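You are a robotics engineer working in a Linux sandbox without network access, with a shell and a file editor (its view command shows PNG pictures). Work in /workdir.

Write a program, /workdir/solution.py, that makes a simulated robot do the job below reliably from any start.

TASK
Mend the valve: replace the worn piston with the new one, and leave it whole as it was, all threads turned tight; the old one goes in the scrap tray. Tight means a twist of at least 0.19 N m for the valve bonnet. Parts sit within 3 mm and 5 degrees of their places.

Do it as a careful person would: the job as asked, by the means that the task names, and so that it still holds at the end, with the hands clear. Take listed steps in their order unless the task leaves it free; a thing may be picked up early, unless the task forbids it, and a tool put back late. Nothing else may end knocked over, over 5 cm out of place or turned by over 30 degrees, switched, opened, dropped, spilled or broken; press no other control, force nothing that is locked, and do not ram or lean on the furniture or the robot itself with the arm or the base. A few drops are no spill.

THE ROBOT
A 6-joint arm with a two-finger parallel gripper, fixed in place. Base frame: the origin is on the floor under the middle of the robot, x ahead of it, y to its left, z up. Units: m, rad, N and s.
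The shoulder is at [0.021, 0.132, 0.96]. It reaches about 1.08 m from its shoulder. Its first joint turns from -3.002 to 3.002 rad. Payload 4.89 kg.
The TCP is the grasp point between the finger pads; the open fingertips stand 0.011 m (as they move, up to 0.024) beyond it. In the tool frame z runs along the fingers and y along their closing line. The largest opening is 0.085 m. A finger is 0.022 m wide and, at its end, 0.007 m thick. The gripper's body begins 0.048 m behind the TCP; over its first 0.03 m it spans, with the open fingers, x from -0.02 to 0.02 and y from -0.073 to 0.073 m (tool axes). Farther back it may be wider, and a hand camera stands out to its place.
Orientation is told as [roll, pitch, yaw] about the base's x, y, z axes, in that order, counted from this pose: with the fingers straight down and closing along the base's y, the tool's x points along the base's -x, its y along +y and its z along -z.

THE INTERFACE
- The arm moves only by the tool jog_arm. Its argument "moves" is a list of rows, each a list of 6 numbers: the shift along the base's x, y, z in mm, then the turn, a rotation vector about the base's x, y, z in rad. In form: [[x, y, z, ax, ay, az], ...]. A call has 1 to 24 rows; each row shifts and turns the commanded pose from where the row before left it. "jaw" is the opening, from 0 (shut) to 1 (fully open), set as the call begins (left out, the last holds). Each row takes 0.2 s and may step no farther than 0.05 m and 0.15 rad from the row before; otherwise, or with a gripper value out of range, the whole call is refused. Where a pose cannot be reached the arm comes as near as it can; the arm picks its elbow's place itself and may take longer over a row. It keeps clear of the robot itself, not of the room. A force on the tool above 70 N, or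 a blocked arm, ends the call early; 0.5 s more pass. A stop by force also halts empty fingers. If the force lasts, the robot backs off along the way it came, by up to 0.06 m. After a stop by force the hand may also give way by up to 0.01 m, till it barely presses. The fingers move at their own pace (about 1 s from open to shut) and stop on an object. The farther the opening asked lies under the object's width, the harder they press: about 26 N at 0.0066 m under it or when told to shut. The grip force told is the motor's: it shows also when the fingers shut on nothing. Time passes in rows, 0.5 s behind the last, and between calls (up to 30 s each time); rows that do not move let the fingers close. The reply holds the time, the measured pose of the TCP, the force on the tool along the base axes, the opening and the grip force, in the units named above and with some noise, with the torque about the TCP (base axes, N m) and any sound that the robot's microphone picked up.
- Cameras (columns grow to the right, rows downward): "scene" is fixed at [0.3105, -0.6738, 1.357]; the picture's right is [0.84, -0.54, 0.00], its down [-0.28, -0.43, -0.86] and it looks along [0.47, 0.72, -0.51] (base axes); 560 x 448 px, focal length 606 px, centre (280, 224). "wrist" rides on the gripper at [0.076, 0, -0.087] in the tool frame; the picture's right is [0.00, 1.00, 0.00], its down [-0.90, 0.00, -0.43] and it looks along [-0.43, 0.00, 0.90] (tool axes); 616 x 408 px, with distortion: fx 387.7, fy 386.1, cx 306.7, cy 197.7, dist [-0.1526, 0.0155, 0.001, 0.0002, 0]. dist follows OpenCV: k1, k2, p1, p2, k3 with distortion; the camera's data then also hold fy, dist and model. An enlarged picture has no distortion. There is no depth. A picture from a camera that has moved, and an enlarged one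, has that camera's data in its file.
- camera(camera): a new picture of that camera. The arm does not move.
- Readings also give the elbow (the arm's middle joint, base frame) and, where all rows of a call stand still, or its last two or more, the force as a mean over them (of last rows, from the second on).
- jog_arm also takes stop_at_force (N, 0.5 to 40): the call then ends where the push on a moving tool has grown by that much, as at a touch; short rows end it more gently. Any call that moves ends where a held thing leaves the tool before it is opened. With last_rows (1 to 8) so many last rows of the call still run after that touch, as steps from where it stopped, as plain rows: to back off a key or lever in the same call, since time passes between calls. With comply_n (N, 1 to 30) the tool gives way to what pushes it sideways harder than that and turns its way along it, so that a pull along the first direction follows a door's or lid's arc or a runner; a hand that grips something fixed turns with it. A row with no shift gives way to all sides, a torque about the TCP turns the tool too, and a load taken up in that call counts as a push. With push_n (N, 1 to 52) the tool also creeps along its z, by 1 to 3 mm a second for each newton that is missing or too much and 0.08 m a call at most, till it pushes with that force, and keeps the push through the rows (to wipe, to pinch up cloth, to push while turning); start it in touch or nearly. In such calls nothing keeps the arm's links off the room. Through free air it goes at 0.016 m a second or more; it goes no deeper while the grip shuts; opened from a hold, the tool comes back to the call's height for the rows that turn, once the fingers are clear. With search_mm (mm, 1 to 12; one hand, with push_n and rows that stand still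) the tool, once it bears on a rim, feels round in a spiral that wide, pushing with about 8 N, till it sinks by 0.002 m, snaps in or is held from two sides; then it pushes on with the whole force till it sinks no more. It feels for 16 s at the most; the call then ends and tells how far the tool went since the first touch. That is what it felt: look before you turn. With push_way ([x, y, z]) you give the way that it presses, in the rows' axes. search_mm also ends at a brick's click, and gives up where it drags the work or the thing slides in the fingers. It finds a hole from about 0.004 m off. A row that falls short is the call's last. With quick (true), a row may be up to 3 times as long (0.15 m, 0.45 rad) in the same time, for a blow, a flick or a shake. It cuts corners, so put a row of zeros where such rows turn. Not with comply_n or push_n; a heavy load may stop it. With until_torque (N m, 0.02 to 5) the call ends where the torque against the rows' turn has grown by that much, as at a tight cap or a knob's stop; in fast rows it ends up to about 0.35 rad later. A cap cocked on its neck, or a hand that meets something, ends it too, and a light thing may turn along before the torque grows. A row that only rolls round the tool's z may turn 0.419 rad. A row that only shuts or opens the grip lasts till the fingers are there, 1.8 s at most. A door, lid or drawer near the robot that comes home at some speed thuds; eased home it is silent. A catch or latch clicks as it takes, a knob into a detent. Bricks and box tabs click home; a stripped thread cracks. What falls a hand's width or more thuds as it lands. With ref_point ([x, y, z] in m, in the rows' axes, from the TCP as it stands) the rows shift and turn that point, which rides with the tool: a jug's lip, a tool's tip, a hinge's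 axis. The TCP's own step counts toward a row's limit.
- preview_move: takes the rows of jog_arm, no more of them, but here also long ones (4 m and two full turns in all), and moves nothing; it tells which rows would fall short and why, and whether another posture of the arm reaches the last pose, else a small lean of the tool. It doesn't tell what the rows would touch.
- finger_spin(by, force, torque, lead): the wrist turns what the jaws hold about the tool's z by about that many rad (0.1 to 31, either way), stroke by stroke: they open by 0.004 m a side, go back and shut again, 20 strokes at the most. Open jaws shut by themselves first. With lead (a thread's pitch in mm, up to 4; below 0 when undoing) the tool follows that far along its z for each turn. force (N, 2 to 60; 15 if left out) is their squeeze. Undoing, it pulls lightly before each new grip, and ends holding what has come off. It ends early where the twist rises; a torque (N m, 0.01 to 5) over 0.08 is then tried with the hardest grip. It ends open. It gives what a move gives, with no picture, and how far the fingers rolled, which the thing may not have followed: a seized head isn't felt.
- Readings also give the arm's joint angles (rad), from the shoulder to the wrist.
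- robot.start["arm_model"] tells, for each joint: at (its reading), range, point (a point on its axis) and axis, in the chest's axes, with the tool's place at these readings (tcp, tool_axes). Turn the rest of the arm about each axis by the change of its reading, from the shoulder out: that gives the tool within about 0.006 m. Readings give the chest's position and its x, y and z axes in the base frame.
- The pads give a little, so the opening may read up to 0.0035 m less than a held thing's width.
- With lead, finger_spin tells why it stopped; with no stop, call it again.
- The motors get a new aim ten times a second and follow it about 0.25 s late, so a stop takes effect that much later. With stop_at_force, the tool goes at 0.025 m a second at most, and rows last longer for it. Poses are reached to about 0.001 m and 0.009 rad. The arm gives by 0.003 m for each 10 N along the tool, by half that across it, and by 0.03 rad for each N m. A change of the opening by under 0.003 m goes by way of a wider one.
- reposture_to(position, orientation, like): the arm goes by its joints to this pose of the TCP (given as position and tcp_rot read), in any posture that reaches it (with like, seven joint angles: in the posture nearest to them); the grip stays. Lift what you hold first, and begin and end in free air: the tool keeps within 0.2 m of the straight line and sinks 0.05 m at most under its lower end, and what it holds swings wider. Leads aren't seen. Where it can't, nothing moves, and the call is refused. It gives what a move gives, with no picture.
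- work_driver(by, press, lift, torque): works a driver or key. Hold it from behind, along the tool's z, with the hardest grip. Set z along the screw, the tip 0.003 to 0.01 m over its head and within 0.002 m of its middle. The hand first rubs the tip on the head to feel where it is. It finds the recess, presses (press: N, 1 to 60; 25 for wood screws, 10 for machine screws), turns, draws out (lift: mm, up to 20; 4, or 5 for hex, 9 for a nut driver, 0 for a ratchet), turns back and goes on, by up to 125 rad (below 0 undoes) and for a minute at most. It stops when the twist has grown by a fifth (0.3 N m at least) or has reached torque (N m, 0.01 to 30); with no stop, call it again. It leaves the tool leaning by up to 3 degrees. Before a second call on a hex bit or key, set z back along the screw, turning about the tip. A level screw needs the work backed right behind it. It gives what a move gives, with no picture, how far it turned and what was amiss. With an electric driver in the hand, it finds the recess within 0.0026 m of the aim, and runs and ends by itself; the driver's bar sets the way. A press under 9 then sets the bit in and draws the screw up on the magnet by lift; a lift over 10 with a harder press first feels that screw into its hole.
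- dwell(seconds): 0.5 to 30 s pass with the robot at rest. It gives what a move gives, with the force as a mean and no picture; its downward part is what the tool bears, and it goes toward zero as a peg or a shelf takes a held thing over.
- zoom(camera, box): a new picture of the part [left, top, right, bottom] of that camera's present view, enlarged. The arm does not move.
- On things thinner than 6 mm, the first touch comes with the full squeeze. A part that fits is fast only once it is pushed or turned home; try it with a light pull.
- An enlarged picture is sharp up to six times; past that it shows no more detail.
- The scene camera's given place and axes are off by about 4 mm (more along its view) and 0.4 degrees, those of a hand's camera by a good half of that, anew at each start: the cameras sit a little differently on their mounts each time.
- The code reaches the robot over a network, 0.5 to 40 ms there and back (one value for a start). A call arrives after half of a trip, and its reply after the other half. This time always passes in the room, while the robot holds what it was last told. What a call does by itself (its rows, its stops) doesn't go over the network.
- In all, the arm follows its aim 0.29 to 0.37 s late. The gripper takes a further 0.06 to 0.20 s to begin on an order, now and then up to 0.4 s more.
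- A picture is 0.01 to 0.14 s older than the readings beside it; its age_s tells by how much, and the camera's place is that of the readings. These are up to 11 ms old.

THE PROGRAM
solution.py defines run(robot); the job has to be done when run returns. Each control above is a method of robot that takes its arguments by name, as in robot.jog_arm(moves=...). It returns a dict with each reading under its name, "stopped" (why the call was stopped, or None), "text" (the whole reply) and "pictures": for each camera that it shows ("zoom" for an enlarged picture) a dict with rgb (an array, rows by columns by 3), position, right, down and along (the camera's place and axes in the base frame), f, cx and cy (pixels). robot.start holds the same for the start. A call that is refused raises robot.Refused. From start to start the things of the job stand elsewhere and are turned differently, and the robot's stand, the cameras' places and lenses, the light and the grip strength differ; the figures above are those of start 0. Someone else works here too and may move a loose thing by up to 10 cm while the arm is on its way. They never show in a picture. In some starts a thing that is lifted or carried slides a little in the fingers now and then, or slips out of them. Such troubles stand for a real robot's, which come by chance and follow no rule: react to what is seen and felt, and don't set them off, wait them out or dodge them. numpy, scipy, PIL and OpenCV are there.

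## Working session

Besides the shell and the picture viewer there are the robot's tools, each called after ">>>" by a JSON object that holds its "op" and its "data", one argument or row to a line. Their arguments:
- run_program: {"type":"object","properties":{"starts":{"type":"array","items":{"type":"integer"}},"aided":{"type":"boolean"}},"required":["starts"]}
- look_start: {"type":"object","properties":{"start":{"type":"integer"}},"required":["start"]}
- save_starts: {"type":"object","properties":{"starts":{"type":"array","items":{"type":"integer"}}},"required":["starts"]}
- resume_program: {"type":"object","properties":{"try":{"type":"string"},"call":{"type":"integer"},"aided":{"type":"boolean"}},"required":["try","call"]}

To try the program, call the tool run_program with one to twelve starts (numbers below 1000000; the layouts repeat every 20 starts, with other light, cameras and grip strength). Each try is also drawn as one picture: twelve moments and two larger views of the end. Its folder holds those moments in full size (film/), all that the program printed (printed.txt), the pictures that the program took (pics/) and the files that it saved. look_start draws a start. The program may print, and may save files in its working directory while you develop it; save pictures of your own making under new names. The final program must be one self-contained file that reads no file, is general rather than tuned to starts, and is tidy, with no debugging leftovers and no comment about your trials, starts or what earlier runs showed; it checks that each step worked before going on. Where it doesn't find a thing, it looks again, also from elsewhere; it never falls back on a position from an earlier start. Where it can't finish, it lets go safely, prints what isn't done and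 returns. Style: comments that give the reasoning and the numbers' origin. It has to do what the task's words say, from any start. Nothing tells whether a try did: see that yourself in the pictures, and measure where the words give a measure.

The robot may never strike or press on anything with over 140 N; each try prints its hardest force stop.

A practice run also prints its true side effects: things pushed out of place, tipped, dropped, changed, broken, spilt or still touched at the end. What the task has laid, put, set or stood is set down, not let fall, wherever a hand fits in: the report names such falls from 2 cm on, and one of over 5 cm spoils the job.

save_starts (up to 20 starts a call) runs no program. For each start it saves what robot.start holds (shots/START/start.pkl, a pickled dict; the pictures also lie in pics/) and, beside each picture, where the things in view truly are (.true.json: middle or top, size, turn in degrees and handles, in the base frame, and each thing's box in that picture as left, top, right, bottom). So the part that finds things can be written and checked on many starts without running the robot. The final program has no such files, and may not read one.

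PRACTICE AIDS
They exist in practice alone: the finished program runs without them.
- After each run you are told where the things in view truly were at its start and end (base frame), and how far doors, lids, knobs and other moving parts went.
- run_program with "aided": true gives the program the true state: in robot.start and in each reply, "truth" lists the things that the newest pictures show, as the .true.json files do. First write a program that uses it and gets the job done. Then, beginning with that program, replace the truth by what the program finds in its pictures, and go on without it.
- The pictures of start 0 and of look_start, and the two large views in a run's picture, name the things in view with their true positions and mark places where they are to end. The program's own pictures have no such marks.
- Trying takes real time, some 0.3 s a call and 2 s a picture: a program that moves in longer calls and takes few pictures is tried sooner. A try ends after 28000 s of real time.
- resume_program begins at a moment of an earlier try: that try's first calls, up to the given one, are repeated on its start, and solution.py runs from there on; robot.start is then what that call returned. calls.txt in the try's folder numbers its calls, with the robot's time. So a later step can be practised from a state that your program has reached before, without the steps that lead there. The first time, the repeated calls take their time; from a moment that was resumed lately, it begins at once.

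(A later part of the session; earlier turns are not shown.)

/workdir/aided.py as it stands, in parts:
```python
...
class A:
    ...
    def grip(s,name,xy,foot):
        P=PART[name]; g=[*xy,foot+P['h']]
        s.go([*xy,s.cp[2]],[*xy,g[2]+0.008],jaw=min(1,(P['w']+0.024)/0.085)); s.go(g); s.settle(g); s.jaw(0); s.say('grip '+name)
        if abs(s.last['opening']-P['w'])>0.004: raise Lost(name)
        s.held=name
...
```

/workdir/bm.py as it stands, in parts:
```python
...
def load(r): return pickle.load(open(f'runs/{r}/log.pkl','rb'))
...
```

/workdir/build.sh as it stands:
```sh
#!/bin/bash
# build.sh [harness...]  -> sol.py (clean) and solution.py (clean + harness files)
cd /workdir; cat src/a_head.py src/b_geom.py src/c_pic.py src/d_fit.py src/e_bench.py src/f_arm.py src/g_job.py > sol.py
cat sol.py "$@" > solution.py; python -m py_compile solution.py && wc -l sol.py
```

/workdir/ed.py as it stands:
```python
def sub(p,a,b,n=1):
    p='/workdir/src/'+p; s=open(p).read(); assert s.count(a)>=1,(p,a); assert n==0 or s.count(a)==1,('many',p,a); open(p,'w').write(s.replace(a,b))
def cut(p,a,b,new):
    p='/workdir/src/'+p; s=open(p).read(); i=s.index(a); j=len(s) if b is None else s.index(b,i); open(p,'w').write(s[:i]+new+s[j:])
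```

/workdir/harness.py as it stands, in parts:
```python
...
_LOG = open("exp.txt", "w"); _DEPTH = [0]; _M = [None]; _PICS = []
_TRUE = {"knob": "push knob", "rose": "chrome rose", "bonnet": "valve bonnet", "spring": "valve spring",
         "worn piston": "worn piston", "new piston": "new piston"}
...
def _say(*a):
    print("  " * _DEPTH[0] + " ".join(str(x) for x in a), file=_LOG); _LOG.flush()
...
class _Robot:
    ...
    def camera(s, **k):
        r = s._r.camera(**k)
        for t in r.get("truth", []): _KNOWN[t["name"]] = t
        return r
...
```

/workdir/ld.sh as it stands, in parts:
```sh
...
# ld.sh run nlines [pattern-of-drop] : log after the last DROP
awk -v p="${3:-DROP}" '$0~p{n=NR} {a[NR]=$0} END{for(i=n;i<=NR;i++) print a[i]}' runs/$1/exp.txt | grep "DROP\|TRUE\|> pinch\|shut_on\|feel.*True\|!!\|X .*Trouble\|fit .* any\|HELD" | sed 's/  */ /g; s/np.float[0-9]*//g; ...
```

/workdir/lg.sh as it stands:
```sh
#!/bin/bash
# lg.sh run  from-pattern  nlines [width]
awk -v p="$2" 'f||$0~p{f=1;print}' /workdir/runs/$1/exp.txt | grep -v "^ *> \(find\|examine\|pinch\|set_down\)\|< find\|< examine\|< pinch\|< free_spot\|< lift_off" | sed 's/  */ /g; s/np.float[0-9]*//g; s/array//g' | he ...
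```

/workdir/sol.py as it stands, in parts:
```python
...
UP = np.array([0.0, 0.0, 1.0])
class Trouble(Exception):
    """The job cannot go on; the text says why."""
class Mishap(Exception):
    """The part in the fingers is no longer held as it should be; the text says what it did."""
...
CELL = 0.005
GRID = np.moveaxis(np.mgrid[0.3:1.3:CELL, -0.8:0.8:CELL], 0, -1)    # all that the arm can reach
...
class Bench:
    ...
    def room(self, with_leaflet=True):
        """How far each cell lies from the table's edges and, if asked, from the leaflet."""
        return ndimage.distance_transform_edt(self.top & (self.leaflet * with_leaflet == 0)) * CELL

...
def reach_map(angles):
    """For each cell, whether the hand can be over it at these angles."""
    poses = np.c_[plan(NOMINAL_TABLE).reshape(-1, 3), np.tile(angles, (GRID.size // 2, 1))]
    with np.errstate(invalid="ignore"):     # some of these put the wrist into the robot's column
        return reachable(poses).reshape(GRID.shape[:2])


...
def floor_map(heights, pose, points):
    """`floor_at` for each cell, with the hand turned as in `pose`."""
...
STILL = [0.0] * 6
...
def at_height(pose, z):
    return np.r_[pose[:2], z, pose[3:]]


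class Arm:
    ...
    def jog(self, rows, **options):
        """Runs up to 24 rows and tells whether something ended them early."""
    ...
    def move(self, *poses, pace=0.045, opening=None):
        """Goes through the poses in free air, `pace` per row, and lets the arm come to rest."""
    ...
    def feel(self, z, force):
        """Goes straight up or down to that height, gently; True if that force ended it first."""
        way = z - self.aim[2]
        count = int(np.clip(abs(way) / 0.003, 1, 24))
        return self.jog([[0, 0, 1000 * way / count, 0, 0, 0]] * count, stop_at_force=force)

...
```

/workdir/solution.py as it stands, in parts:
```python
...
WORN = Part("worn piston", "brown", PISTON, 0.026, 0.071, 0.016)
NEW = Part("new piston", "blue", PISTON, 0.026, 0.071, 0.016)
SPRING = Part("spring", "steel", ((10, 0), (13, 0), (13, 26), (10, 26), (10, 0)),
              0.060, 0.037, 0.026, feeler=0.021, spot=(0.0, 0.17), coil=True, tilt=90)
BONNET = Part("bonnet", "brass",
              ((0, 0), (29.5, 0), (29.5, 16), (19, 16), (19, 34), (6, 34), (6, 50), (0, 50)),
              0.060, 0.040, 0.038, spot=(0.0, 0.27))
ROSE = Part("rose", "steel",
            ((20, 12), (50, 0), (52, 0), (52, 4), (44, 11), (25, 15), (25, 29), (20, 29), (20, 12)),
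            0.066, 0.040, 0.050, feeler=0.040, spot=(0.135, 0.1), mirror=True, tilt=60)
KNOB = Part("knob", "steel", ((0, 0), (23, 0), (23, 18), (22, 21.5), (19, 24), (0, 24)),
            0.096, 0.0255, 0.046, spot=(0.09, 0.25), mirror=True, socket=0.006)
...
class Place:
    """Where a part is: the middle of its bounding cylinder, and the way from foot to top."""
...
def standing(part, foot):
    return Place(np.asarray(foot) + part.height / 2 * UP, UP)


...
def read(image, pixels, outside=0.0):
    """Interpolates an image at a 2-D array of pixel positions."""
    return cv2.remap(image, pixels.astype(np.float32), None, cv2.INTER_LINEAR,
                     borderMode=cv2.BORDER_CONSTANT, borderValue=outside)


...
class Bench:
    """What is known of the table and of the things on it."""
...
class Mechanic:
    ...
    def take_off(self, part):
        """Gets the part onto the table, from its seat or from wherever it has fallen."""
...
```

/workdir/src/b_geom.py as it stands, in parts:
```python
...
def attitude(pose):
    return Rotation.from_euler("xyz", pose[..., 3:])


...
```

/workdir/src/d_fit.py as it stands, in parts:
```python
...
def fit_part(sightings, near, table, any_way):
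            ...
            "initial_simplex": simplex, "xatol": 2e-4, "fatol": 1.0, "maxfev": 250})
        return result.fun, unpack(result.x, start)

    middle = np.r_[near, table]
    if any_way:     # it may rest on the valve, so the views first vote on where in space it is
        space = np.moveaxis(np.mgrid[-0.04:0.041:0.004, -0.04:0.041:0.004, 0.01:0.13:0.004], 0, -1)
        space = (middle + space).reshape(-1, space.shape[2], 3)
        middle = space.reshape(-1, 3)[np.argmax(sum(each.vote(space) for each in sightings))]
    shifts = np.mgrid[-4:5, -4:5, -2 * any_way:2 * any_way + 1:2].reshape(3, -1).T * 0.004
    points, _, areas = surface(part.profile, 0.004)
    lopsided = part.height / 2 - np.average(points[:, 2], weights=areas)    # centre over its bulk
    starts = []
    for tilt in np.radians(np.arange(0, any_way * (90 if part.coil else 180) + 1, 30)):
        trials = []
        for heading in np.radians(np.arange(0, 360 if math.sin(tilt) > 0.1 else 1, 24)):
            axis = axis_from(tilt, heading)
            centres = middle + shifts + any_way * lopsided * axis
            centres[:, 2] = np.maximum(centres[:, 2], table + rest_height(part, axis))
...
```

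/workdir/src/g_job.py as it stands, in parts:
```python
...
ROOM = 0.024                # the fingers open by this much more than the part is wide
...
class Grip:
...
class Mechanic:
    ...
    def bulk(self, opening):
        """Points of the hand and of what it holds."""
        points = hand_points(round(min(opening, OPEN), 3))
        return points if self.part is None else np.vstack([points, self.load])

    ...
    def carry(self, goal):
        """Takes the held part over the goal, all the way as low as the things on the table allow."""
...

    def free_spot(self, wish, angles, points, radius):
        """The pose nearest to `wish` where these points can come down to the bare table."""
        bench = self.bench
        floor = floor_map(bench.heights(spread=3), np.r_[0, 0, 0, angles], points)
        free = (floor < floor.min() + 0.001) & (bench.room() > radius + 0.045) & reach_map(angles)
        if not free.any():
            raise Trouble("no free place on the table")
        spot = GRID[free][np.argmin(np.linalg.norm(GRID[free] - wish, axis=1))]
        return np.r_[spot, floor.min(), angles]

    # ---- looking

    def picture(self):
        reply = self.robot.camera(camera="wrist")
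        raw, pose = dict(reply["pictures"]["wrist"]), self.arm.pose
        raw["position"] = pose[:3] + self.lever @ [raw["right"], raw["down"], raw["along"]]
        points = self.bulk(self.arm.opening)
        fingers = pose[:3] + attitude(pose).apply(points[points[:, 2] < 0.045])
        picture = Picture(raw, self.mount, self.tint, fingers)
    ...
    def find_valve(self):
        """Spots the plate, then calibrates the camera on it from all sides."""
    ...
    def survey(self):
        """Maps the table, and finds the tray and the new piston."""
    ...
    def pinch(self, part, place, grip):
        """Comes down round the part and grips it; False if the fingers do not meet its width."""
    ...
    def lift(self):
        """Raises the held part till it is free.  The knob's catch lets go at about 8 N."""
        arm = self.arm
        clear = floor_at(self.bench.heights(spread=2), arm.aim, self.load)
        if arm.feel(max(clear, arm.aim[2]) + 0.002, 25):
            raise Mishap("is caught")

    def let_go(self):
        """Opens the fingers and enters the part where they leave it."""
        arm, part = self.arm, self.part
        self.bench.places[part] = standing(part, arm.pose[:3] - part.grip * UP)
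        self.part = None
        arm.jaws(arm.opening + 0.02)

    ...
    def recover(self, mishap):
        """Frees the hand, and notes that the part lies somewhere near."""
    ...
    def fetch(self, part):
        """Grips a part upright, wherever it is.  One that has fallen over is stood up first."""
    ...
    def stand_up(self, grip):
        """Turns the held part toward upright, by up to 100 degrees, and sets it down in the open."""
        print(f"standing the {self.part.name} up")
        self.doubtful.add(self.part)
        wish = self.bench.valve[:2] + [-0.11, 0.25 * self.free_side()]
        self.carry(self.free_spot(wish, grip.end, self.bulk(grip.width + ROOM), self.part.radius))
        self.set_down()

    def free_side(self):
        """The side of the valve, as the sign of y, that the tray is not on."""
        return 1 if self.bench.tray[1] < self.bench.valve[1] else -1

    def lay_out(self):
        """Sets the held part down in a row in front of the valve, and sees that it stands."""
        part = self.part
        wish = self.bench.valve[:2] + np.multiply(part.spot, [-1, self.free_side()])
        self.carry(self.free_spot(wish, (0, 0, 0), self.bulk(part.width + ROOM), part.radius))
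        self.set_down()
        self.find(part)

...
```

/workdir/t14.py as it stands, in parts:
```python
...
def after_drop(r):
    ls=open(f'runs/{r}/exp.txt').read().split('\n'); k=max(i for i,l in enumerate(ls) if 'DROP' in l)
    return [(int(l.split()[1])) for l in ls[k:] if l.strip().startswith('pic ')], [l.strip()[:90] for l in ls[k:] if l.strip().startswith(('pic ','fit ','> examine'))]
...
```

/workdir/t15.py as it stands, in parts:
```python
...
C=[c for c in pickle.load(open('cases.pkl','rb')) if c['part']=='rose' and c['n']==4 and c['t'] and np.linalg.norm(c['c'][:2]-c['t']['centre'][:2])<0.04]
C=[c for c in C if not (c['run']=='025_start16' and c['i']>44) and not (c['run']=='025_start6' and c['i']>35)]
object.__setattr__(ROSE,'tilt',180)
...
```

```bash
cd /workdir && cat > rose_t.py <<'E'
# resumed at a camera call after a rose drop: restore the map, and take the rose off
def run(robot):
    import glob
    pos = np.array(robot.start["position"])
    best = None
    for r in ("025_start6", "025_start16", "019_start115"):
        L = _pickle.loads(bytes.fromhex(STATES[r]))
        for p in L["pics"]:
            d = np.linalg.norm(p["pose"][:3] - pos)
            if best is None or d < best[0]: best = (d, L, p)
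    _, L, p = best
    m = Mechanic(_Robot(robot)); m.mount, m.tint = p["mount"], p["tint"]
    m.lever = L["lever"] if "lever" in L else m.lever
    b = m.bench = Bench(L["bench"]["valve"]); vars(b).update(L["bench"])
    P = {q.name: q for q in (WORN, NEW, SPRING, BONNET, ROSE, KNOB)}
    b.places = {P[n]: Place(*v) for n, v in p["places"].items()}
    b.places[ROSE] = standing(ROSE, np.r_[p["truth"]["chrome rose"]["centre"][:2], b.table]); m.doubtful.add(ROSE)
    try: m.take_off(ROSE)
    except Exception: _say(_tb.format_exc()); print(_tb.format_exc()[-700:])
    _pickle.dump(dict(pics=_PICS, bench={k: v for k, v in vars(b).items() if k != "places"}), open("log.pkl", "wb"))
_sd = Mechanic.set_down
def _sd2(self):
    self.robot.camera(camera="scene"); self.robot.camera(camera="wrist"); _sd(self); self.robot.camera(camera="scene"); self.robot.camera(camera="wrist")
Mechanic.set_down = _sd2
_lf = Mechanic.lift
def _lf2(self):
    self.robot.camera(camera="scene"); self.robot.camera(camera="wrist"); _lf(self)
Mechanic.lift = _lf2
E
python - <<'E'
import pickle,bm,re,numpy as np
S={}
for r in ("025_start6", "025_start16", "019_start115"):
    L=bm.load(r); ls=open(f'runs/{r}/exp.txt').read().split('\n'); k=[i for i,l in enumerate(ls) if 'DROP rose' in l][0]
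    i=[int(l.split()[1]) for l in ls[k:] if l.strip().startswith('pic ')]
    p=dict(L['pics'][i[0]]); p['truth']=L['pics'][i[3]]['truth']; p.pop('raw')
    b={k:(v.astype(np.float16) if isinstance(v,np.ndarray) and v.ndim==2 and v.dtype!=bool else v) for k,v in L['bench'].items()}
    b['leaflet']=L['bench']['leaflet']; b['views']=b['bare']=None
    S[r]=pickle.dumps(dict(pics=[p],bench=b)).hex(); print(r,p['pose'],p['truth']['chrome rose'],b['valve'])
open('states.py','w').write('STATES='+repr(S)+'\n')
E
./build.sh harness.py states.py rose_t.py; ls -la solution.py
```

```text
025_start6 [ 7.1620e-01 -1.8300e-02  1.1012e+00 -1.0000e-03  2.0000e-03  4.0000e-03] {'name': 'chrome rose', 'centre': [0.767, 0.054, 0.754], 'size': [0.104, 0.104, 0.029], 'yaw': -96.0, 'tilt': 180, 'foot_top_z': [0.74, 0.769]} [ 0.89012366  0.04978379  0.7404845  -0.00275736]
025_start16 [ 0.7119 -0.3848  1.1014 -0.002  -0.003   0.002 ] {'name': 'chrome rose', 'centre': [0.66, -0.088, 0.754], 'size': [0.104, 0.104, 0.029], 'yaw': -14.0, 'tilt': 180, 'foot_top_z': [0.74, 0.769]} [ 8.40412099e-01 -5.07044003e-02  7.40486351e-01  7.27828462e-04]
019_start115 [ 0.6041 -0.1062  1.1018  0.003   0.002   0.005 ] {'name': 'chrome rose', 'centre': [0.67, 0.061, 0.754], 'size': [0.104, 0.104, 0.029], 'yaw': -107.0, 'tilt': 180, 'foot_top_z': [0.74, 0.769]} [7.90172407e-01 4.99323392e-02 7.40666442e-01 6.28764495e-04]
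1542 sol.py
-rw-r--r-- 1 agent agent 3552622 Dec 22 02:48 solution.py
```

>>> {"op": "resume_program", "data": {
  "try": "025_start6",
  "call": 180,
  "aided": true
}}

```text
start 6: the program ran to its end; ended at 446 s after 60 calls; force stops 0; side effects: none; picture: runs/028_start6/film.png
truly, at the start (base frame, m): new piston middle [0.781, -0.023, 0.771], turned -118.0 degrees; chrome rose middle [0.89, 0.05, 0.821], turned -90.0 degrees; push knob middle [0.89, 0.05, 0.848], turned -90.0 degrees; scrap top [0.853, -0.173, 0.744], turned -96.0 degrees
truly, at the end (base frame, m): new piston middle [0.781, -0.023, 0.771], turned -118.0 degrees; chrome rose middle [0.757, 0.151, 0.754], turned -89.0 degrees; valve bonnet middle [0.89, 0.05, 0.825], turned -90.0 degrees; push knob middle [0.798, 0.306, 0.752], turned 78.0 degrees; scrap top [0.853, -0.173, 0.744], turned -96.0 degrees; valve leaflet middle [1.14, 0.152, 0.873], turned -84.0 degrees; scrap tray middle [0.853, -0.173, 0.757], turned -96.0 degrees
```

```bash
cd /workdir && ./lg.sh 028_start6 "take_off" 50 170; ls runs/028_start6/pics | grep -v json | tr '\n' ' '
```

```text
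> take_off rose
 pic 0 [ 0.7172 -0.0221 1.1014 -0.002 -0.003 0. ]
 > fetch rose
 pic 1 [0.7648 0.0544 0.9108 0. 0. 0. ]
 pic 2 [0.7027 0.0529 1.1009 0. 0. 0. ]
 pic 3 [0.9567 0.045 0.911 0. 0. 0. ]
 pic 4 [ 0.9448 0.0359 0.9593 -0.002 0. 2.498 ]
 pic 5 [ 0.8743 0.0953 0.9114 0. -0.002 -0.003 ]
 fit rose 1 up P([0.8866 0.0864 0.7614] tilt 0 head 0) q 0.24
 pic 6 [ 0.8295 0.047 0.8964 -0.002 -0.45 0.796 ]
 pic 7 [ 0.8081 0.0945 0.8959 0. -0.449 -0.002 ]
 pic 8 [ 0.8283 0.1428 0.8954 0.002 -0.449 -0.801 ]
 fit rose 4 any P([0.8858 0.0509 0.8283] tilt 30 head 175) q 0.70
 TRUE rose err mm [ 2.8 -2.1 -4.7] tilt 29 yaw -88.0
 grips 6 G([ 0.878 0.052 0.841 0. -0.524 -0.079] w0.067 end [-0.01 1.57] c0.2) cpu 0.1
 < feel 0.8413 8 = False | t359.1 p[ 0.8787 0.0521 0.8423 0. -0.525 -0.075 ] o0.0855 F[-0.7, -0.8, 0.6] Tz0.02
 < shut_on 0.0671 0.0030 = False | t364.2 p[ 0.878 0.0511 0.843 -0.002 -0.52 -0.08 ] o0.0499 F[0.0, -0.3, 4.8] Tz-0.01
 pic 9 [ 0.8849 0.0512 0.9123 -0.003 0.002 0.001 ]
 fit rose 1 up P([0.8996 0.0483 0.7614] tilt 0 head 0) q 0.53
 pic 10 [ 0.8398 -0.0172 0.897 -0.002 -0.445 0.799 ]
 pic 11 [ 0.8194 0.031 0.8963 0.004 -0.451 -0.002 ]
 pic 12 [ 0.8398 0.079 0.8969 0. -0.445 -0.794 ]
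 fit rose 4 any P([0.8904 0.0503 0.8203] tilt 1 head -13) q 0.83
 TRUE rose err mm [ 0.4 0.3 -0.7] tilt 0 yaw -89.0
 < feel 0.8465 8 = False | t414.7 p[ 0.891 0.0492 0.848 -0.005 -0.002 0.002 ] o0.0736 F[0.4, -0.5, 0.6] Tz0.0
 < shut_on 0.0500 0.0030 = True | t418.4 p[ 0.8898 0.0498 0.8468 -0.005 -0.002 -0.007 ] o0.0501 F[-0.4, -0.4, -0.5] Tz0.02
 < feel 0.8810 25 = False | t421.4 p[ 0.8903 0.0501 0.8815 -0.005 -0.002 -0.007 ] o0.0501 F[-0.3, -0.6, -0.3] Tz0.0
 > lay_out 
 < carry [0.755 0.15 0.7805 0. 0. 0. ] = None | t427.6 p[0.7563 0.1495 0.7934 0.002 0.002 0.002 ] o0.0501 F[0.5, -0.1, -0.5] Tz0.01
 HELD rose [0.8 0.4 0.1] tilt 0
 < feel 0.7605 3 = True | t429.5 p[0.7561 0.1507 0.7804 0.002 0.002 0.002 ] o0.0501 F[0.1, 0.1, -0.8] Tz0.0
 pic 13 [0.7546 0.152 0.911 0.002 0.002 0.002 ]
 fit rose 1 up P([0.7568 0.1508 0.755 ] tilt 0 head 0) q 0.93
 pic 14 [ 0.7461 0.1096 0.9044 0.003 -0.3 1.568 ]
 pic 15 [ 0.6999 0.1558 0.9041 0.007 -0.3 0. ]
 pic 16 [ 0.7465 0.2022 0.904 0.003 -0.299 -1.567 ]
 fit rose 4 any P([0.7569 0.1507 0.7538] tilt 0 head -36) q 0.90
 TRUE rose err mm [-0.2 -0.2 1. ] tilt 0 yaw -89.0
210_wrist.png 212_wrist.png 214_wrist.png 217_wrist.png 219_wrist.png 221_wrist.png 223_wrist.png 226_wrist.png 228_wrist.png 230_wrist.png 241_wrist.png 243_wrist.png 246_wrist.png 248_wrist.png 256_scene.png 257_wrist.png 261_wrist.png 262_scene.png 263_wrist.png 266_scene.png 267_wrist.png 269_wrist.png 271_wrist.png 273_wrist.png 275_wrist.png 
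```

```bash
cd /workdir && cat > rose_t.py <<'E'
def _upturn(m, xy):
    a, b = m.arm, m.bench
    pl = b.places[ROSE]
    pose = np.r_[pl.centre + (0.021 - 0.0145) * UP, 0, -0.5, 0]
    pose[:3] += attitude(pose).apply(UP) * 0.017
    if not m.pinch(ROSE, pl, Grip(pose, 0.05)): _say("no pinch"); return False
    m.lift()
    m.carry(np.r_[xy, 0.8, 0, 1.35, m.free_side() * 1.57]); 
    a.feel(b.table + 0.03, 3); m.let_go()
    a.move(a.aim + np.r_[0.05 * attitude(a.aim).apply(UP), 0, 0, 0], pace=0.02)
    a.move(at_height(a.aim, b.table + 0.2)); m.doubtful.add(ROSE); m.robot.dwell(seconds=2)
    return True
def run(robot):
    m = Mechanic(_Robot(robot)); rng = np.random.default_rng(int(np.asarray(robot.start["pictures"]["scene"]["rgb"]).sum()))
    try:
        m.find_valve(); m.survey(); m.take_off(KNOB); m.take_off(ROSE)
        for k in range(NFLIP):
            xy = m.bench.valve[:2] + [rng.uniform(-0.15, -0.11), rng.uniform(0.0, 0.1)]
            _say("UPTURN"); _upturn(m, xy); _say("UPTURNED"); _SHOT[0] = True
            m.take_off(ROSE); _SHOT[0] = False
    except Exception: _say(_tb.format_exc()); print(_tb.format_exc()[-700:])
    _pickle.dump(dict(pics=_PICS, bench={k: v for k, v in vars(m.bench).items() if k != "places"}), open("log.pkl", "wb"))
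_SHOT = [False]
def _shot(self):
    if _SHOT[0] and self.part is not None and self.arm.opening < 0.02 or _SHOT[0] == 2:
        self.robot.camera(camera="scene"); self.robot.camera(camera="wrist"); return True
_sd = Mechanic.set_down
def _sd2(self):
    s = _shot(self); _sd(self)
    if s: self.robot.camera(camera="scene"); self.robot.camera(camera="wrist")
Mechanic.set_down = _sd2
_lf = Mechanic.lift
def _lf2(self):
    _shot(self); _lf(self)
Mechanic.lift = _lf2
NFLIP = 1
E
./build.sh harness.py rose_t.py
```

```text
1542 sol.py
```

>>> {"op": "run_program", "data": {
  "starts": [1],
  "aided": true
}}

```text
start 1: the program ran to its end; ended at 114 s after 65 calls; force stops 0; side effects: none; picture: runs/029_start1/film.png
truly, at the start (base frame, m): new piston middle [0.73, -0.154, 0.771], turned 53.0 degrees; chrome rose middle [0.84, 0.0, 0.821], turned -90.0 degrees; push knob middle [0.84, 0.0, 0.848], turned -90.0 degrees; scrap top [0.906, -0.233, 0.744], turned -79.0 degrees
truly, at the end (base frame, m): chrome rose middle [0.706, 0.101, 0.754], turned -90.0 degrees; valve bonnet middle [0.84, 0.0, 0.825], turned -90.0 degrees; push knob middle [0.749, 0.252, 0.752], turned -90.0 degrees; scrap top [0.906, -0.233, 0.744], turned -79.0 degrees; scrap tray middle [0.906, -0.233, 0.757], turned -79.0 degrees
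^^^^^^^^^^^^^^^^^^^^^^^^^^^^^^^^^^^^^^^^^^^^^^
  File "solution.py", line 1633, in _carry2
    _carry(self, goal)
    ~~~~~~^^^^^^^^^^^^
  File "solution.py", line 1572, in g
    try: r = f(self, *a, **k)
             ~^^^^^^^^^^^^^^^
  File "solution.py", line 1008, in carry
    arm.move(poses[0], pace=0.02)
    ~~~~~~~~^^^^^^^^^^^^^^^^^^^^^
  File "solution.py", line 875, in move
    if self.jog(rows[first:first + 24], **options):
       ~~~~~~~~^^^^^^^^^^^^^^^^^^^^^^^^^^^^^^^^^^^
  File "solution.py", line 1587, in _jog2
    try: return _jog(self, rows, **o)
                ~~~~^^^^^^^^^^^^^^^^^
  File "solution.py", line 860, in jog
    raise Mishap("slipped")
<run_path>.Mishap: slipped
```

```bash
cd /workdir && ./lg.sh 029_start1 "UPTURN" 8 170; cat runs/029_start1/calls.txt | tail -12
```

```text
UPTURN
 < feel 0.7762 8 = False | t107.4 p[ 0.6976 0.1027 0.7763 0. -0.503 0.002 ] o0.0744 F[-0.3, 0.1, -0.5] Tz0.02
 < shut_on 0.0500 0.0030 = True | t111.2 p[ 0.6969 0.1014 0.7772 -0.002 -0.502 -0.004 ] o0.0497 F[0.1, 0.0, 3.3] Tz0.03
< feel 0.7785 25 = False | t112.0 p[ 0.6969 0.1015 0.7777 -0.002 -0.501 -0.004 ] o0.0497 F[0.7, 0.5, -0.8] Tz0.0
 !! ['stopped in row 4: the held thing left the tool; the commanded pose is now the measured one'] | t114.3 p[ 0.6968 0.1013 0.8154 -0.002 -0.501 -0.004 ] o0.0001 F[0.8, 
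X carry [0.7052 0.0606 0.8 0. 1.35 1.57 ] Mishap('slipped') | t114.3 p[ 0.6968 0.1013 0.8154 -0.002 -0.501 -0.004 ] o0.0001 F[0.8, 0.1, -0.1] Tz0.02
Traceback (most recent call last):
 File "solution.py", line 1662, in run
54 97.5 s camera
55 99.2 s jog_arm
56 100.4 s jog_arm
57 102.1 s jog_arm
58 102.1 s camera
59 105.1 s jog_arm
60 107.4 s jog_arm
61 108.2 s jog_arm
62 109.1 s jog_arm
63 111.2 s jog_arm
64 112.0 s jog_arm
65 114.3 s jog_arm
```

```bash
cd /workdir && python - <<'E'
s=open('rose_t.py').read()
i=s.index('def _upturn'); j=s.index('def run')
s='''def _upturn(m, xy):
    a, b = m.arm, m.bench
    m.fetch(ROSE); a.move(at_height(a.aim, b.table + 0.17)); a.move(np.r_[xy, b.table + 0.17, 0, 0.0, 1.57]); a.move(np.r_[xy, b.table + 0.17, 0, 1.4, 1.57])
    keep = a.aim.copy(); a.hold = None; m.part = None
    r = m.robot; r.jog_arm(moves=[[0, 0, 0, -0.125, 0, 0]] * 4 + [STILL] * 2); r.jog_arm(moves=[STILL] * 3, jaw=1.0); r.jog_arm(moves=[[0, 0, 0, 0.125, 0, 0]] * 4 + [STILL] * 2)
    a.jog([STILL]); a.move(np.r_[xy, b.table + 0.2, 0, 0, 0])
    b.places[ROSE] = standing(ROSE, np.r_[xy, b.table]); m.doubtful.add(ROSE); m.robot.dwell(seconds=2)
'''+s[j:]
s=s.replace("[rng.uniform(-0.15, -0.11), rng.uniform(0.0, 0.1)]","[rng.uniform(-0.13, -0.1), rng.uniform(0.05, 0.12)]")
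open('rose_t.py','w').write(s)
E
./build.sh harness.py rose_t.py
```

```text
1542 sol.py
```

>>> {"op": "run_program", "data": {
  "starts": [1],
  "aided": true
}}

```text
start 1: the program ran to its end; ended at 210 s after 101 calls; force stops 0; side effects: none; picture: runs/030_start1/film.png
truly, at the start (base frame, m): new piston middle [0.73, -0.154, 0.771], turned 53.0 degrees; chrome rose middle [0.84, 0.0, 0.821], turned -90.0 degrees; push knob middle [0.84, 0.0, 0.848], turned -90.0 degrees; scrap top [0.906, -0.233, 0.744], turned -79.0 degrees
truly, at the end (base frame, m): new piston middle [0.73, -0.154, 0.771], turned 53.0 degrees; chrome rose middle [0.705, 0.101, 0.754], turned 0.0 degrees; valve bonnet middle [0.84, 0.0, 0.825], turned -90.0 degrees; push knob middle [0.75, 0.251, 0.752], turned -90.0 degrees; scrap top [0.906, -0.233, 0.744], turned -79.0 degrees; scrap tray middle [0.906, -0.233, 0.757], turned -79.0 degrees
```

```bash
cd /workdir && ./lg.sh 030_start1 "UPTURNED" 30 170; ls runs/030_start1/pics | grep -v json | tr '\n' ' '
```

```text
UPTURNED
> take_off rose
 pic 17 [ 0.6652 -0.1528 1.1021 0. 0.002 -0.002 ]
 > fetch rose
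 pic 18 [ 0.7186 0.0919 0.9109 0. 0.002 -0.002 ]
 pic 19 [ 0.657 0.0931 1.1018 0. 0. -0.002 ]
 pic 20 [ 0.7081 0.0002 0.9114 0. 0.002 -0.002 ]
 fit rose 1 up P([ 0.7227 -0.0072 0.755 ] tilt 0 head 0) q 0.90
 pic 21 [ 0.7033 -0.0512 0.9034 -0.006 -0.297 1.574 ]
 pic 22 [ 0.6577 -0.0042 0.9041 -0.002 -0.297 0. ]
 pic 23 [ 0.7034 0.0421 0.9038 0.002 -0.298 -1.57 ]
 fit rose 4 any P([ 0.7231 -0.0074 0.7537] tilt 1 head -53) q 0.88
 TRUE rose err mm [-0.3 -0.2 1. ] tilt 0 yaw 0.0
 < feel 0.7805 8 = False | t197.8 p[ 0.7227 -0.0069 0.7805 -0.003 0.005 -0.002 ] o0.0743 F[-0.9, 0.1, -0.3] Tz0.01
 < shut_on 0.0500 0.0030 = True | t199.9 p[ 0.7226 -0.0069 0.7806 -0.005 0.005 -0.002 ] o0.0501 F[-1.2, -0.7, 0.2] Tz0.0
 < feel 0.7890 25 = False | t200.9 p[ 0.7232 -0.0073 0.7881 -0.005 0.005 -0.002 ] o0.0501 F[0.8, 0.4, -1.0] Tz-0.01
 > lay_out 
 < carry [0.705 0.1 0.7805 0. 0. 0. ] = None | t205.1 p[ 0.7047 0.1015 0.7924 -0.002 0. -0.002 ] o0.0501 F[-0.2, 0.1, -1.4] Tz-0.01
 HELD rose [ 0.3 -0.4 -0.9] tilt 0
 < feel 0.7605 3 = True | t206.8 p[ 0.7046 0.1006 0.7808 -0.004 0. -0.002 ] o0.0501 F[1.0, -0.2, 0.6] Tz0.03
 pic 24 [ 0.7012 0.1009 0.9116 -0.004 0. -0.002 ]
 fit rose 1 up P([0.705 0.1005 0.755 ] tilt 0 head 0) q 0.93
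 TRUE rose err mm [ 0. -0.5 1. ] tilt 0 yaw 0.0
000_scene.png 000_wrist.png 002_wrist.png 005_wrist.png 007_wrist.png 010_wrist.png 012_wrist.png 015_wrist.png 018_wrist.png 020_wrist.png 023_wrist.png 025_wrist.png 028_wrist.png 030_wrist.png 033_wrist.png 046_wrist.png 051_wrist.png 054_wrist.png 064_wrist.png 069_wrist.png 071_wrist.png 097_wrist.png 100_wrist.png 102_wrist.png 104_wrist.png 107_wrist.png 109_wrist.png 112_wrist.png 121_wrist.png 126_wrist.png 
```

```bash
cd /workdir && python - <<'E'
s=open('rose_t.py').read()
i=s.index('def _upturn'); j=s.index('def run')
s='''def _upturn(m, xy):
    a, b = m.arm, m.bench
    m.fetch(ROSE); a.move(at_height(a.aim, b.table + 0.162)); a.move(np.r_[b.valve[:2], b.table + 0.162, 0, 0, 0])
    step = np.r_[500 * (xy - b.valve[:2]), 0, 0, 0, 0]
    a.jog([step] * 2); a.hold = None; a.jog([step] * 1, jaw=0.75)
    m.recover(Mishap("dropped"))
'''+s[j:]
s=s.replace("[rng.uniform(-0.13, -0.1), rng.uniform(0.05, 0.12)]","[rng.uniform(-0.036, -0.026), rng.uniform(-0.015, 0.015)]").replace("NFLIP = 1","NFLIP = 3")
open('rose_t.py','w').write(s)
E
./build.sh harness.py rose_t.py
```

```text
1542 sol.py
```

>>> {"op": "run_program", "data": {
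  "starts": [1,6],
  "aided": true
}}

```text
start 1: the program ran to its end; ended at 1182 s after 414 calls; force stops 0; side effects: fv rose on the floor; picture: runs/031_start1/film.png
truly, at the start (base frame, m): new piston middle [0.73, -0.154, 0.771], turned 53.0 degrees; chrome rose middle [0.84, 0.0, 0.821], turned -90.0 degrees; push knob middle [0.84, 0.0, 0.848], turned -90.0 degrees; scrap top [0.906, -0.233, 0.744], turned -79.0 degrees
truly, at the end (base frame, m): new piston middle [0.73, -0.154, 0.771], turned 53.0 degrees; valve bonnet middle [0.84, 0.0, 0.825], turned -90.0 degrees; scrap top [0.906, -0.233, 0.744], turned -79.0 degrees; scrap tray middle [0.906, -0.233, 0.757], turned -79.0 degrees; valve leaflet middle [1.138, -0.066, 0.873], turned -87.0 degrees
the rose dropped
standing the rose up
the rose dropped
Traceback (most recent call last):
  File "solution.py", line 1657, in run
    m.take_off(ROSE); _SHOT[0] = False
    ~~~~~~~~~~^^^^^^
  File "solution.py", line 1572, in g
    try: r = f(self, *a, **k)
             ~^^^^^^^^^^^^^^^
  File "solution.py", line 1443, in take_off
    self.fetch(part)
    ~~~~~~~~~~^^^^^^
  File "solution.py", line 1572, in g
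    try: r = f(self, *a, **k)
             ~^^^^^^^^^^^^^^^
  File "solution.py", line 1272, in fetch
    raise Trouble(f"the {part.name} cannot be gripped")
<run_path>.Trouble: the rose cannot be gripped

start 6: the program ran to its end; ended at 913 s after 336 calls; force stops 0; side effects: none; picture: runs/031_start6/film.png
truly, at the start (base frame, m): new piston middle [0.781, -0.023, 0.771], turned -118.0 degrees; chrome rose middle [0.89, 0.05, 0.821], turned -90.0 degrees; push knob middle [0.89, 0.05, 0.848], turned -90.0 degrees; scrap top [0.853, -0.173, 0.744], turned -96.0 degrees
truly, at the end (base frame, m): new piston middle [0.764, -0.059, 0.771], turned -96.0 degrees; chrome rose middle [0.753, 0.149, 0.754], turned 34.0 degrees; valve bonnet middle [0.89, 0.05, 0.825], turned -90.0 degrees; push knob middle [0.8, 0.303, 0.752], turned -92.0 degrees; scrap top [0.853, -0.173, 0.744], turned -96.0 degrees; valve leaflet middle [1.14, 0.152, 0.873], turned -84.0 degrees; scrap tray middle [0.853, -0.173, 0.757], turned -96.0 degrees
the rose dropped
standing the rose up
the rose dropped
standing the rose up
the rose dropped
standing the rose up
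```

```bash
cd /workdir && for r in 031_start1 031_start6; do grep "UPTURNED\|TRUE rose\|> pinch\|shut_on\|feel.*True\|HELD\|!!\|X \|stand_up" runs/$r/exp.txt | awk '/UPTURNED/{f=1} f' | sed 's/  */ /g; s/np.float[0-9]*//g; s/| t[0-9.]*//; s/> pinch rose P([^)]*)//' | cut -c1-135 | head -34; echo; done; ls runs/031_start6/pics | grep "scene.png" | tr '\n' ' '
```

```text
UPTURNED
 TRUE rose err mm [-1.7 -0. 15.2] tilt 180 yaw -98.0
  G([ 0.701 -0. 0.795 0. 0. 0. ] w0.050 end None c0.0)
 < shut_on 0.0500 0.0030 = False  p[ 0.7013 -0.0005 0.7946 0.003 0.002 0. ] o0.0001 F[-0.1, 0.8, -0.6] Tz-0.02
 TRUE rose err mm [ 0.2 -0.4 0.5] tilt 180 yaw -98.0
  G([ 0.687 -0.059 0.778 0.786 0.004 -0.266] w0.006 end [0 0] c-0.7)
 < shut_on 0.0060 0.0040 = True  p[ 0.687 -0.0595 0.7781 0.791 0.002 -0.26 ] o0.0058 F[0.4, 0.0, -0.2] Tz0.02
 > stand_up G([ 0.687 -0.059 0.778 0.786 0.004 -0.266] w0.006 end [0 0] c-0.7)
 HELD rose [ 0.1 -10.8 3.5] tilt 72
 < feel 0.8236 3 = True  p[ 0.7334 0.25 0.8437 -1.13 0.003 0.002 ] o0.0058 F[-0.2, 0.2, 0.0] Tz-0.01
 TRUE rose err mm [ 1.1 -0.5 -0.2] tilt 13 yaw 81.0
  G([0.734 0.263 0.79 0. 0. 0. ] w0.050 end None c0.0)
 < shut_on 0.0500 0.0030 = True  p[ 0.734 0.2629 0.7914 -0.002 0. -0.003 ] o0.0506 F[-0.3, -0.1, 0.7] Tz0.01
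 HELD rose [-2.2 0.3 2.3] tilt 13
 < feel 0.7713 3 = True  p[ 0.7036 0.1002 0.7851 -0.004 0. -0.005 ] o0.0498 F[-1.0, -0.2, -0.7] Tz-0.01
 TRUE rose err mm [ 0.1 -0.3 1. ] tilt 0 yaw 81.0
 TRUE rose err mm [ 0.1 -0.1 1. ] tilt 0 yaw 81.0
  G([0.702 0.101 0.78 0. 0. 0. ] w0.050 end None c0.0)
 < shut_on 0.0500 0.0030 = True  p[ 0.7022 0.101 0.7803 -0.003 -0.002 0.005 ] o0.049 F[-0.4, -0.4, -0.9] Tz-0.03
!! ['heard: thud']  p[ 0.7856 -0.01 0.9021 -0.003 -0.003 0.005 ] o0.0636 F[0.9, -0.5, 1.0] Tz-0.01
UPTURNED
  G([ 0.841 -0. 0.846 0. 0. 0. ] w0.050 end None c0.0)
 < shut_on 0.0500 0.0030 = False  p[ 0.8403 -0.0003 0.8468 0.004 0.002 -0.002 ] o0.0379 F[0.2, 0.1, -0.1] Tz-0.02
  G([ 0.841 -0. 0.846 0. 0. 1.57 ] w0.050 end None c0.0)
 < shut_on 0.0500 0.0030 = False  p[ 0.8398 -0.0003 0.8467 0.002 0.002 1.567 ] o0.0379 F[-1.0, -0.8, 0.4] Tz0.01
  G([ 0.841 -0. 0.846 0. 0. -0.8 ] w0.050 end None c0.0)
 < shut_on 0.0500 0.0030 = False  p[ 0.8405 -0.0004 0.8466 -0.002 0.004 -0.799 ] o0.0375 F[-0.5, -0.9, -0.6] Tz-0.03
  G([ 0.841 -0. 0.846 0. 0. 0.8 ] w0.050 end None c0.0)
 < shut_on 0.0500 0.0030 = False  p[ 0.8402 -0.0002 0.8462 0.007 0.002 0.801 ] o0.0377 F[-0.7, 1.2, 0.3] Tz0.03
 X fetch Trouble('the rose cannot be gripped')  p[ 0.7965 0.042 0.8949 0.005 -0.447 -0.799 ] o0.0848 F[0.2, 0.1, 0.1] Tz0.01
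X take_off Trouble('the rose cannot be gripped')  p[ 0.7965 0.042 0.8949 0.005 -0.447 -0.799 ] o0.0848 F[0.2, 0.1, 0.1] Tz0.01

UPTURNED
 TRUE rose err mm [-0.1 -0.2 0.3] tilt 180 yaw 16.0
  G([ 0.732 -0.011 0.778 0.786 0.003 -0.755] w0.006 end [0 0] c-0.6)
 < shut_on 0.0060 0.0040 = True  p[ 0.7321 -0.0104 0.7778 0.785 0.002 -0.756 ] o0.0052 F[-0.5, -0.4, -0.2] Tz0.0
 > stand_up G([ 0.732 -0.011 0.778 0.786 0.003 -0.755] w0.006 end [0 0] c-0.6)
 HELD rose [-0.1 -8.6 2.7] tilt 74
 < feel 0.8239 3 = True  p[ 0.7812 0.2972 0.8438 -1.129 -0.001 -0.002 ] o0.0052 F[-0.4, 0.5, 0.2] Tz0.04
 TRUE rose err mm [ 0.4 -0.7 -1.1] tilt 13 yaw -70.0
  G([0.793 0.313 0.79 0. 0. 0. ] w0.050 end None c0.0)
 < shut_on 0.0500 0.0030 = True  p[ 0.794 0.3131 0.7913 -0.002 0.002 0.003 ] o0.0508 F[-1.0, -0.2, 2.7] Tz-0.02
 HELD rose [-4.7 1.8 1.2] tilt 6
 < feel 0.7714 3 = True  p[ 0.7565 0.1521 0.7806 -0.002 0.004 -0.003 ] o0.0483 F[0.3, 0.1, -0.9] Tz0.01
 TRUE rose err mm [ 0. -0.2 1.3] tilt 0 yaw -75.0
 TRUE rose err mm [0.1 0. 1.3] tilt 0 yaw -75.0
  G([0.753 0.152 0.781 0. 0. 0. ] w0.050 end None c0.0)
 < shut_on 0.0500 0.0030 = True  p[ 0.7533 0.1524 0.7815 0.007 -0.002 -0.005 ] o0.0482 F[0.0, 0.2, 0.3] Tz-0.01
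UPTURNED
 TRUE rose err mm [0.1 0.2 0.4] tilt 180 yaw 124.0
  G([ 0.709 -0.023 0.778 0.786 -0.003 -0.427] w0.006 end [0 0] c-0.7)
 < shut_on 0.0060 0.0040 = True  p[ 0.7088 -0.0238 0.7778 0.79 -0.007 -0.427 ] o0.005 F[0.1, -0.2, 0.2] Tz-0.02
 > stand_up G([ 0.709 -0.023 0.778 0.786 -0.003 -0.427] w0.006 end [0 0] c-0.7)
 HELD rose [-0.2 -9.9 3.1] tilt 73
 < feel 0.8239 3 = True  p[ 0.7832 0.2997 0.8435 -1.133 -0.003 0.002 ] o0.005 F[-0.2, 0.9, 0.0] Tz-0.01
 TRUE rose err mm [ 0.3 -0.6 -0.8] tilt 12 yaw -155.0
  G([0.783 0.32 0.79 0. 0. 0. ] w0.050 end None c0.0)
 < shut_on 0.0500 0.0030 = True  p[ 0.7825 0.3208 0.7898 -0.001 -0.003 -0.003 ] o0.0508 F[-0.5, -0.5, 3.8] Tz0.01
 HELD rose [-1.4 0.9 3.5] tilt 10
 < feel 0.7709 3 = True  p[ 0.7581 0.1553 0.7801 -0.005 0.002 -0.004 ] o0.0503 F[-0.3, -0.1, -1.5] Tz0.0
 TRUE rose err mm [-0.3 -0.5 1.3] tilt 0 yaw -155.0
 TRUE rose err mm [-0.1 -0.5 1.3] tilt 0 yaw -155.0
  G([0.757 0.155 0.781 0. 0. 0. ] w0.050 end None c0.0)
 < shut_on 0.0500 0.0030 = True  p[ 0.7574 0.1557 0.7809 0.005 -0.005 -0.002 ] o0.0497 F[0.3, -0.2, 0.1] Tz0.02
UPTURNED
 TRUE rose err mm [0.6 0.2 0.3] tilt 180 yaw -34.0

000_scene.png 140_scene.png 147_scene.png 151_scene.png 238_scene.png 245_scene.png 249_scene.png 337_scene.png 344_scene.png 348_scene.png 
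```

```bash
cd /workdir && python - <<'E'
from ed import *
sub('d_fit.py','''    shifts = np.mgrid[-4:5, -4:5, -2 * any_way:2 * any_way + 1:2].reshape(3, -1).T * 0.004
''','''    levels = (-30, -2, 0, 2) if any_way else (0,)       # the first one brings it down to the table
    shifts = 0.004 * np.array(list(itertools.product(range(-4, 5), range(-4, 5), levels)))
''')
cut('g_job.py','    def free_spot(','    # ---- looking','''    def free_spot(self, wish, angles, opening, radius):
        """The pose nearest to `wish` where the part can be set down with that much room round it."""
        heights = self.bench.heights(spread=3)
        floor = floor_map(heights, np.r_[0, 0, 0, angles], self.bulk(opening))
        clear = ndimage.distance_transform_edt(heights == self.bench.table) * CELL
        free = (floor < floor.min() + 0.001) & reach_map(angles)
        free &= (clear > radius) & (self.bench.room() > radius + 0.045)
        if not free.any():
            raise Trouble("no free place on the table")
        spot = GRID[free][np.argmin(np.linalg.norm(GRID[free] - wish, axis=1))]
        return np.r_[spot, floor.min(), angles]

''')
sub('g_job.py','''        self.carry(self.free_spot(wish, grip.end, self.bulk(grip.width + ROOM), self.part.radius))
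''','''        radius = 1.4 * self.part.radius     # it may tip the rest of the way
        self.carry(self.free_spot(wish, grip.end, grip.width + ROOM, radius))
''')
sub('g_job.py','self.free_spot(wish, (0, 0, 0), self.bulk(part.width + ROOM), part.radius)','self.free_spot(wish, (0, 0, 0), part.width + ROOM, part.radius)')
s=open('rose_t.py').read()
s=s.replace("xy = m.bench.valve[:2] + [rng.uniform(-0.036, -0.026), rng.uniform(-0.015, 0.015)]","ang = math.radians(ANGLES[k]); rad = rng.uniform(0.015, 0.045); xy = m.bench.valve[:2] + rad * np.array([math.cos(ang), math.sin(ang)]); _say('ANGLE', ANGLES[k], round(rad, 3))").replace("NFLIP = 3","NFLIP = 4; ANGLES = [125, 100, 140, 180]")
s=s.replace("_SHOT[0] = True","_SHOT[0] = False")
open('rose_t.py','w').write(s)
E
./build.sh harness.py rose_t.py
```

```text
1546 sol.py
```

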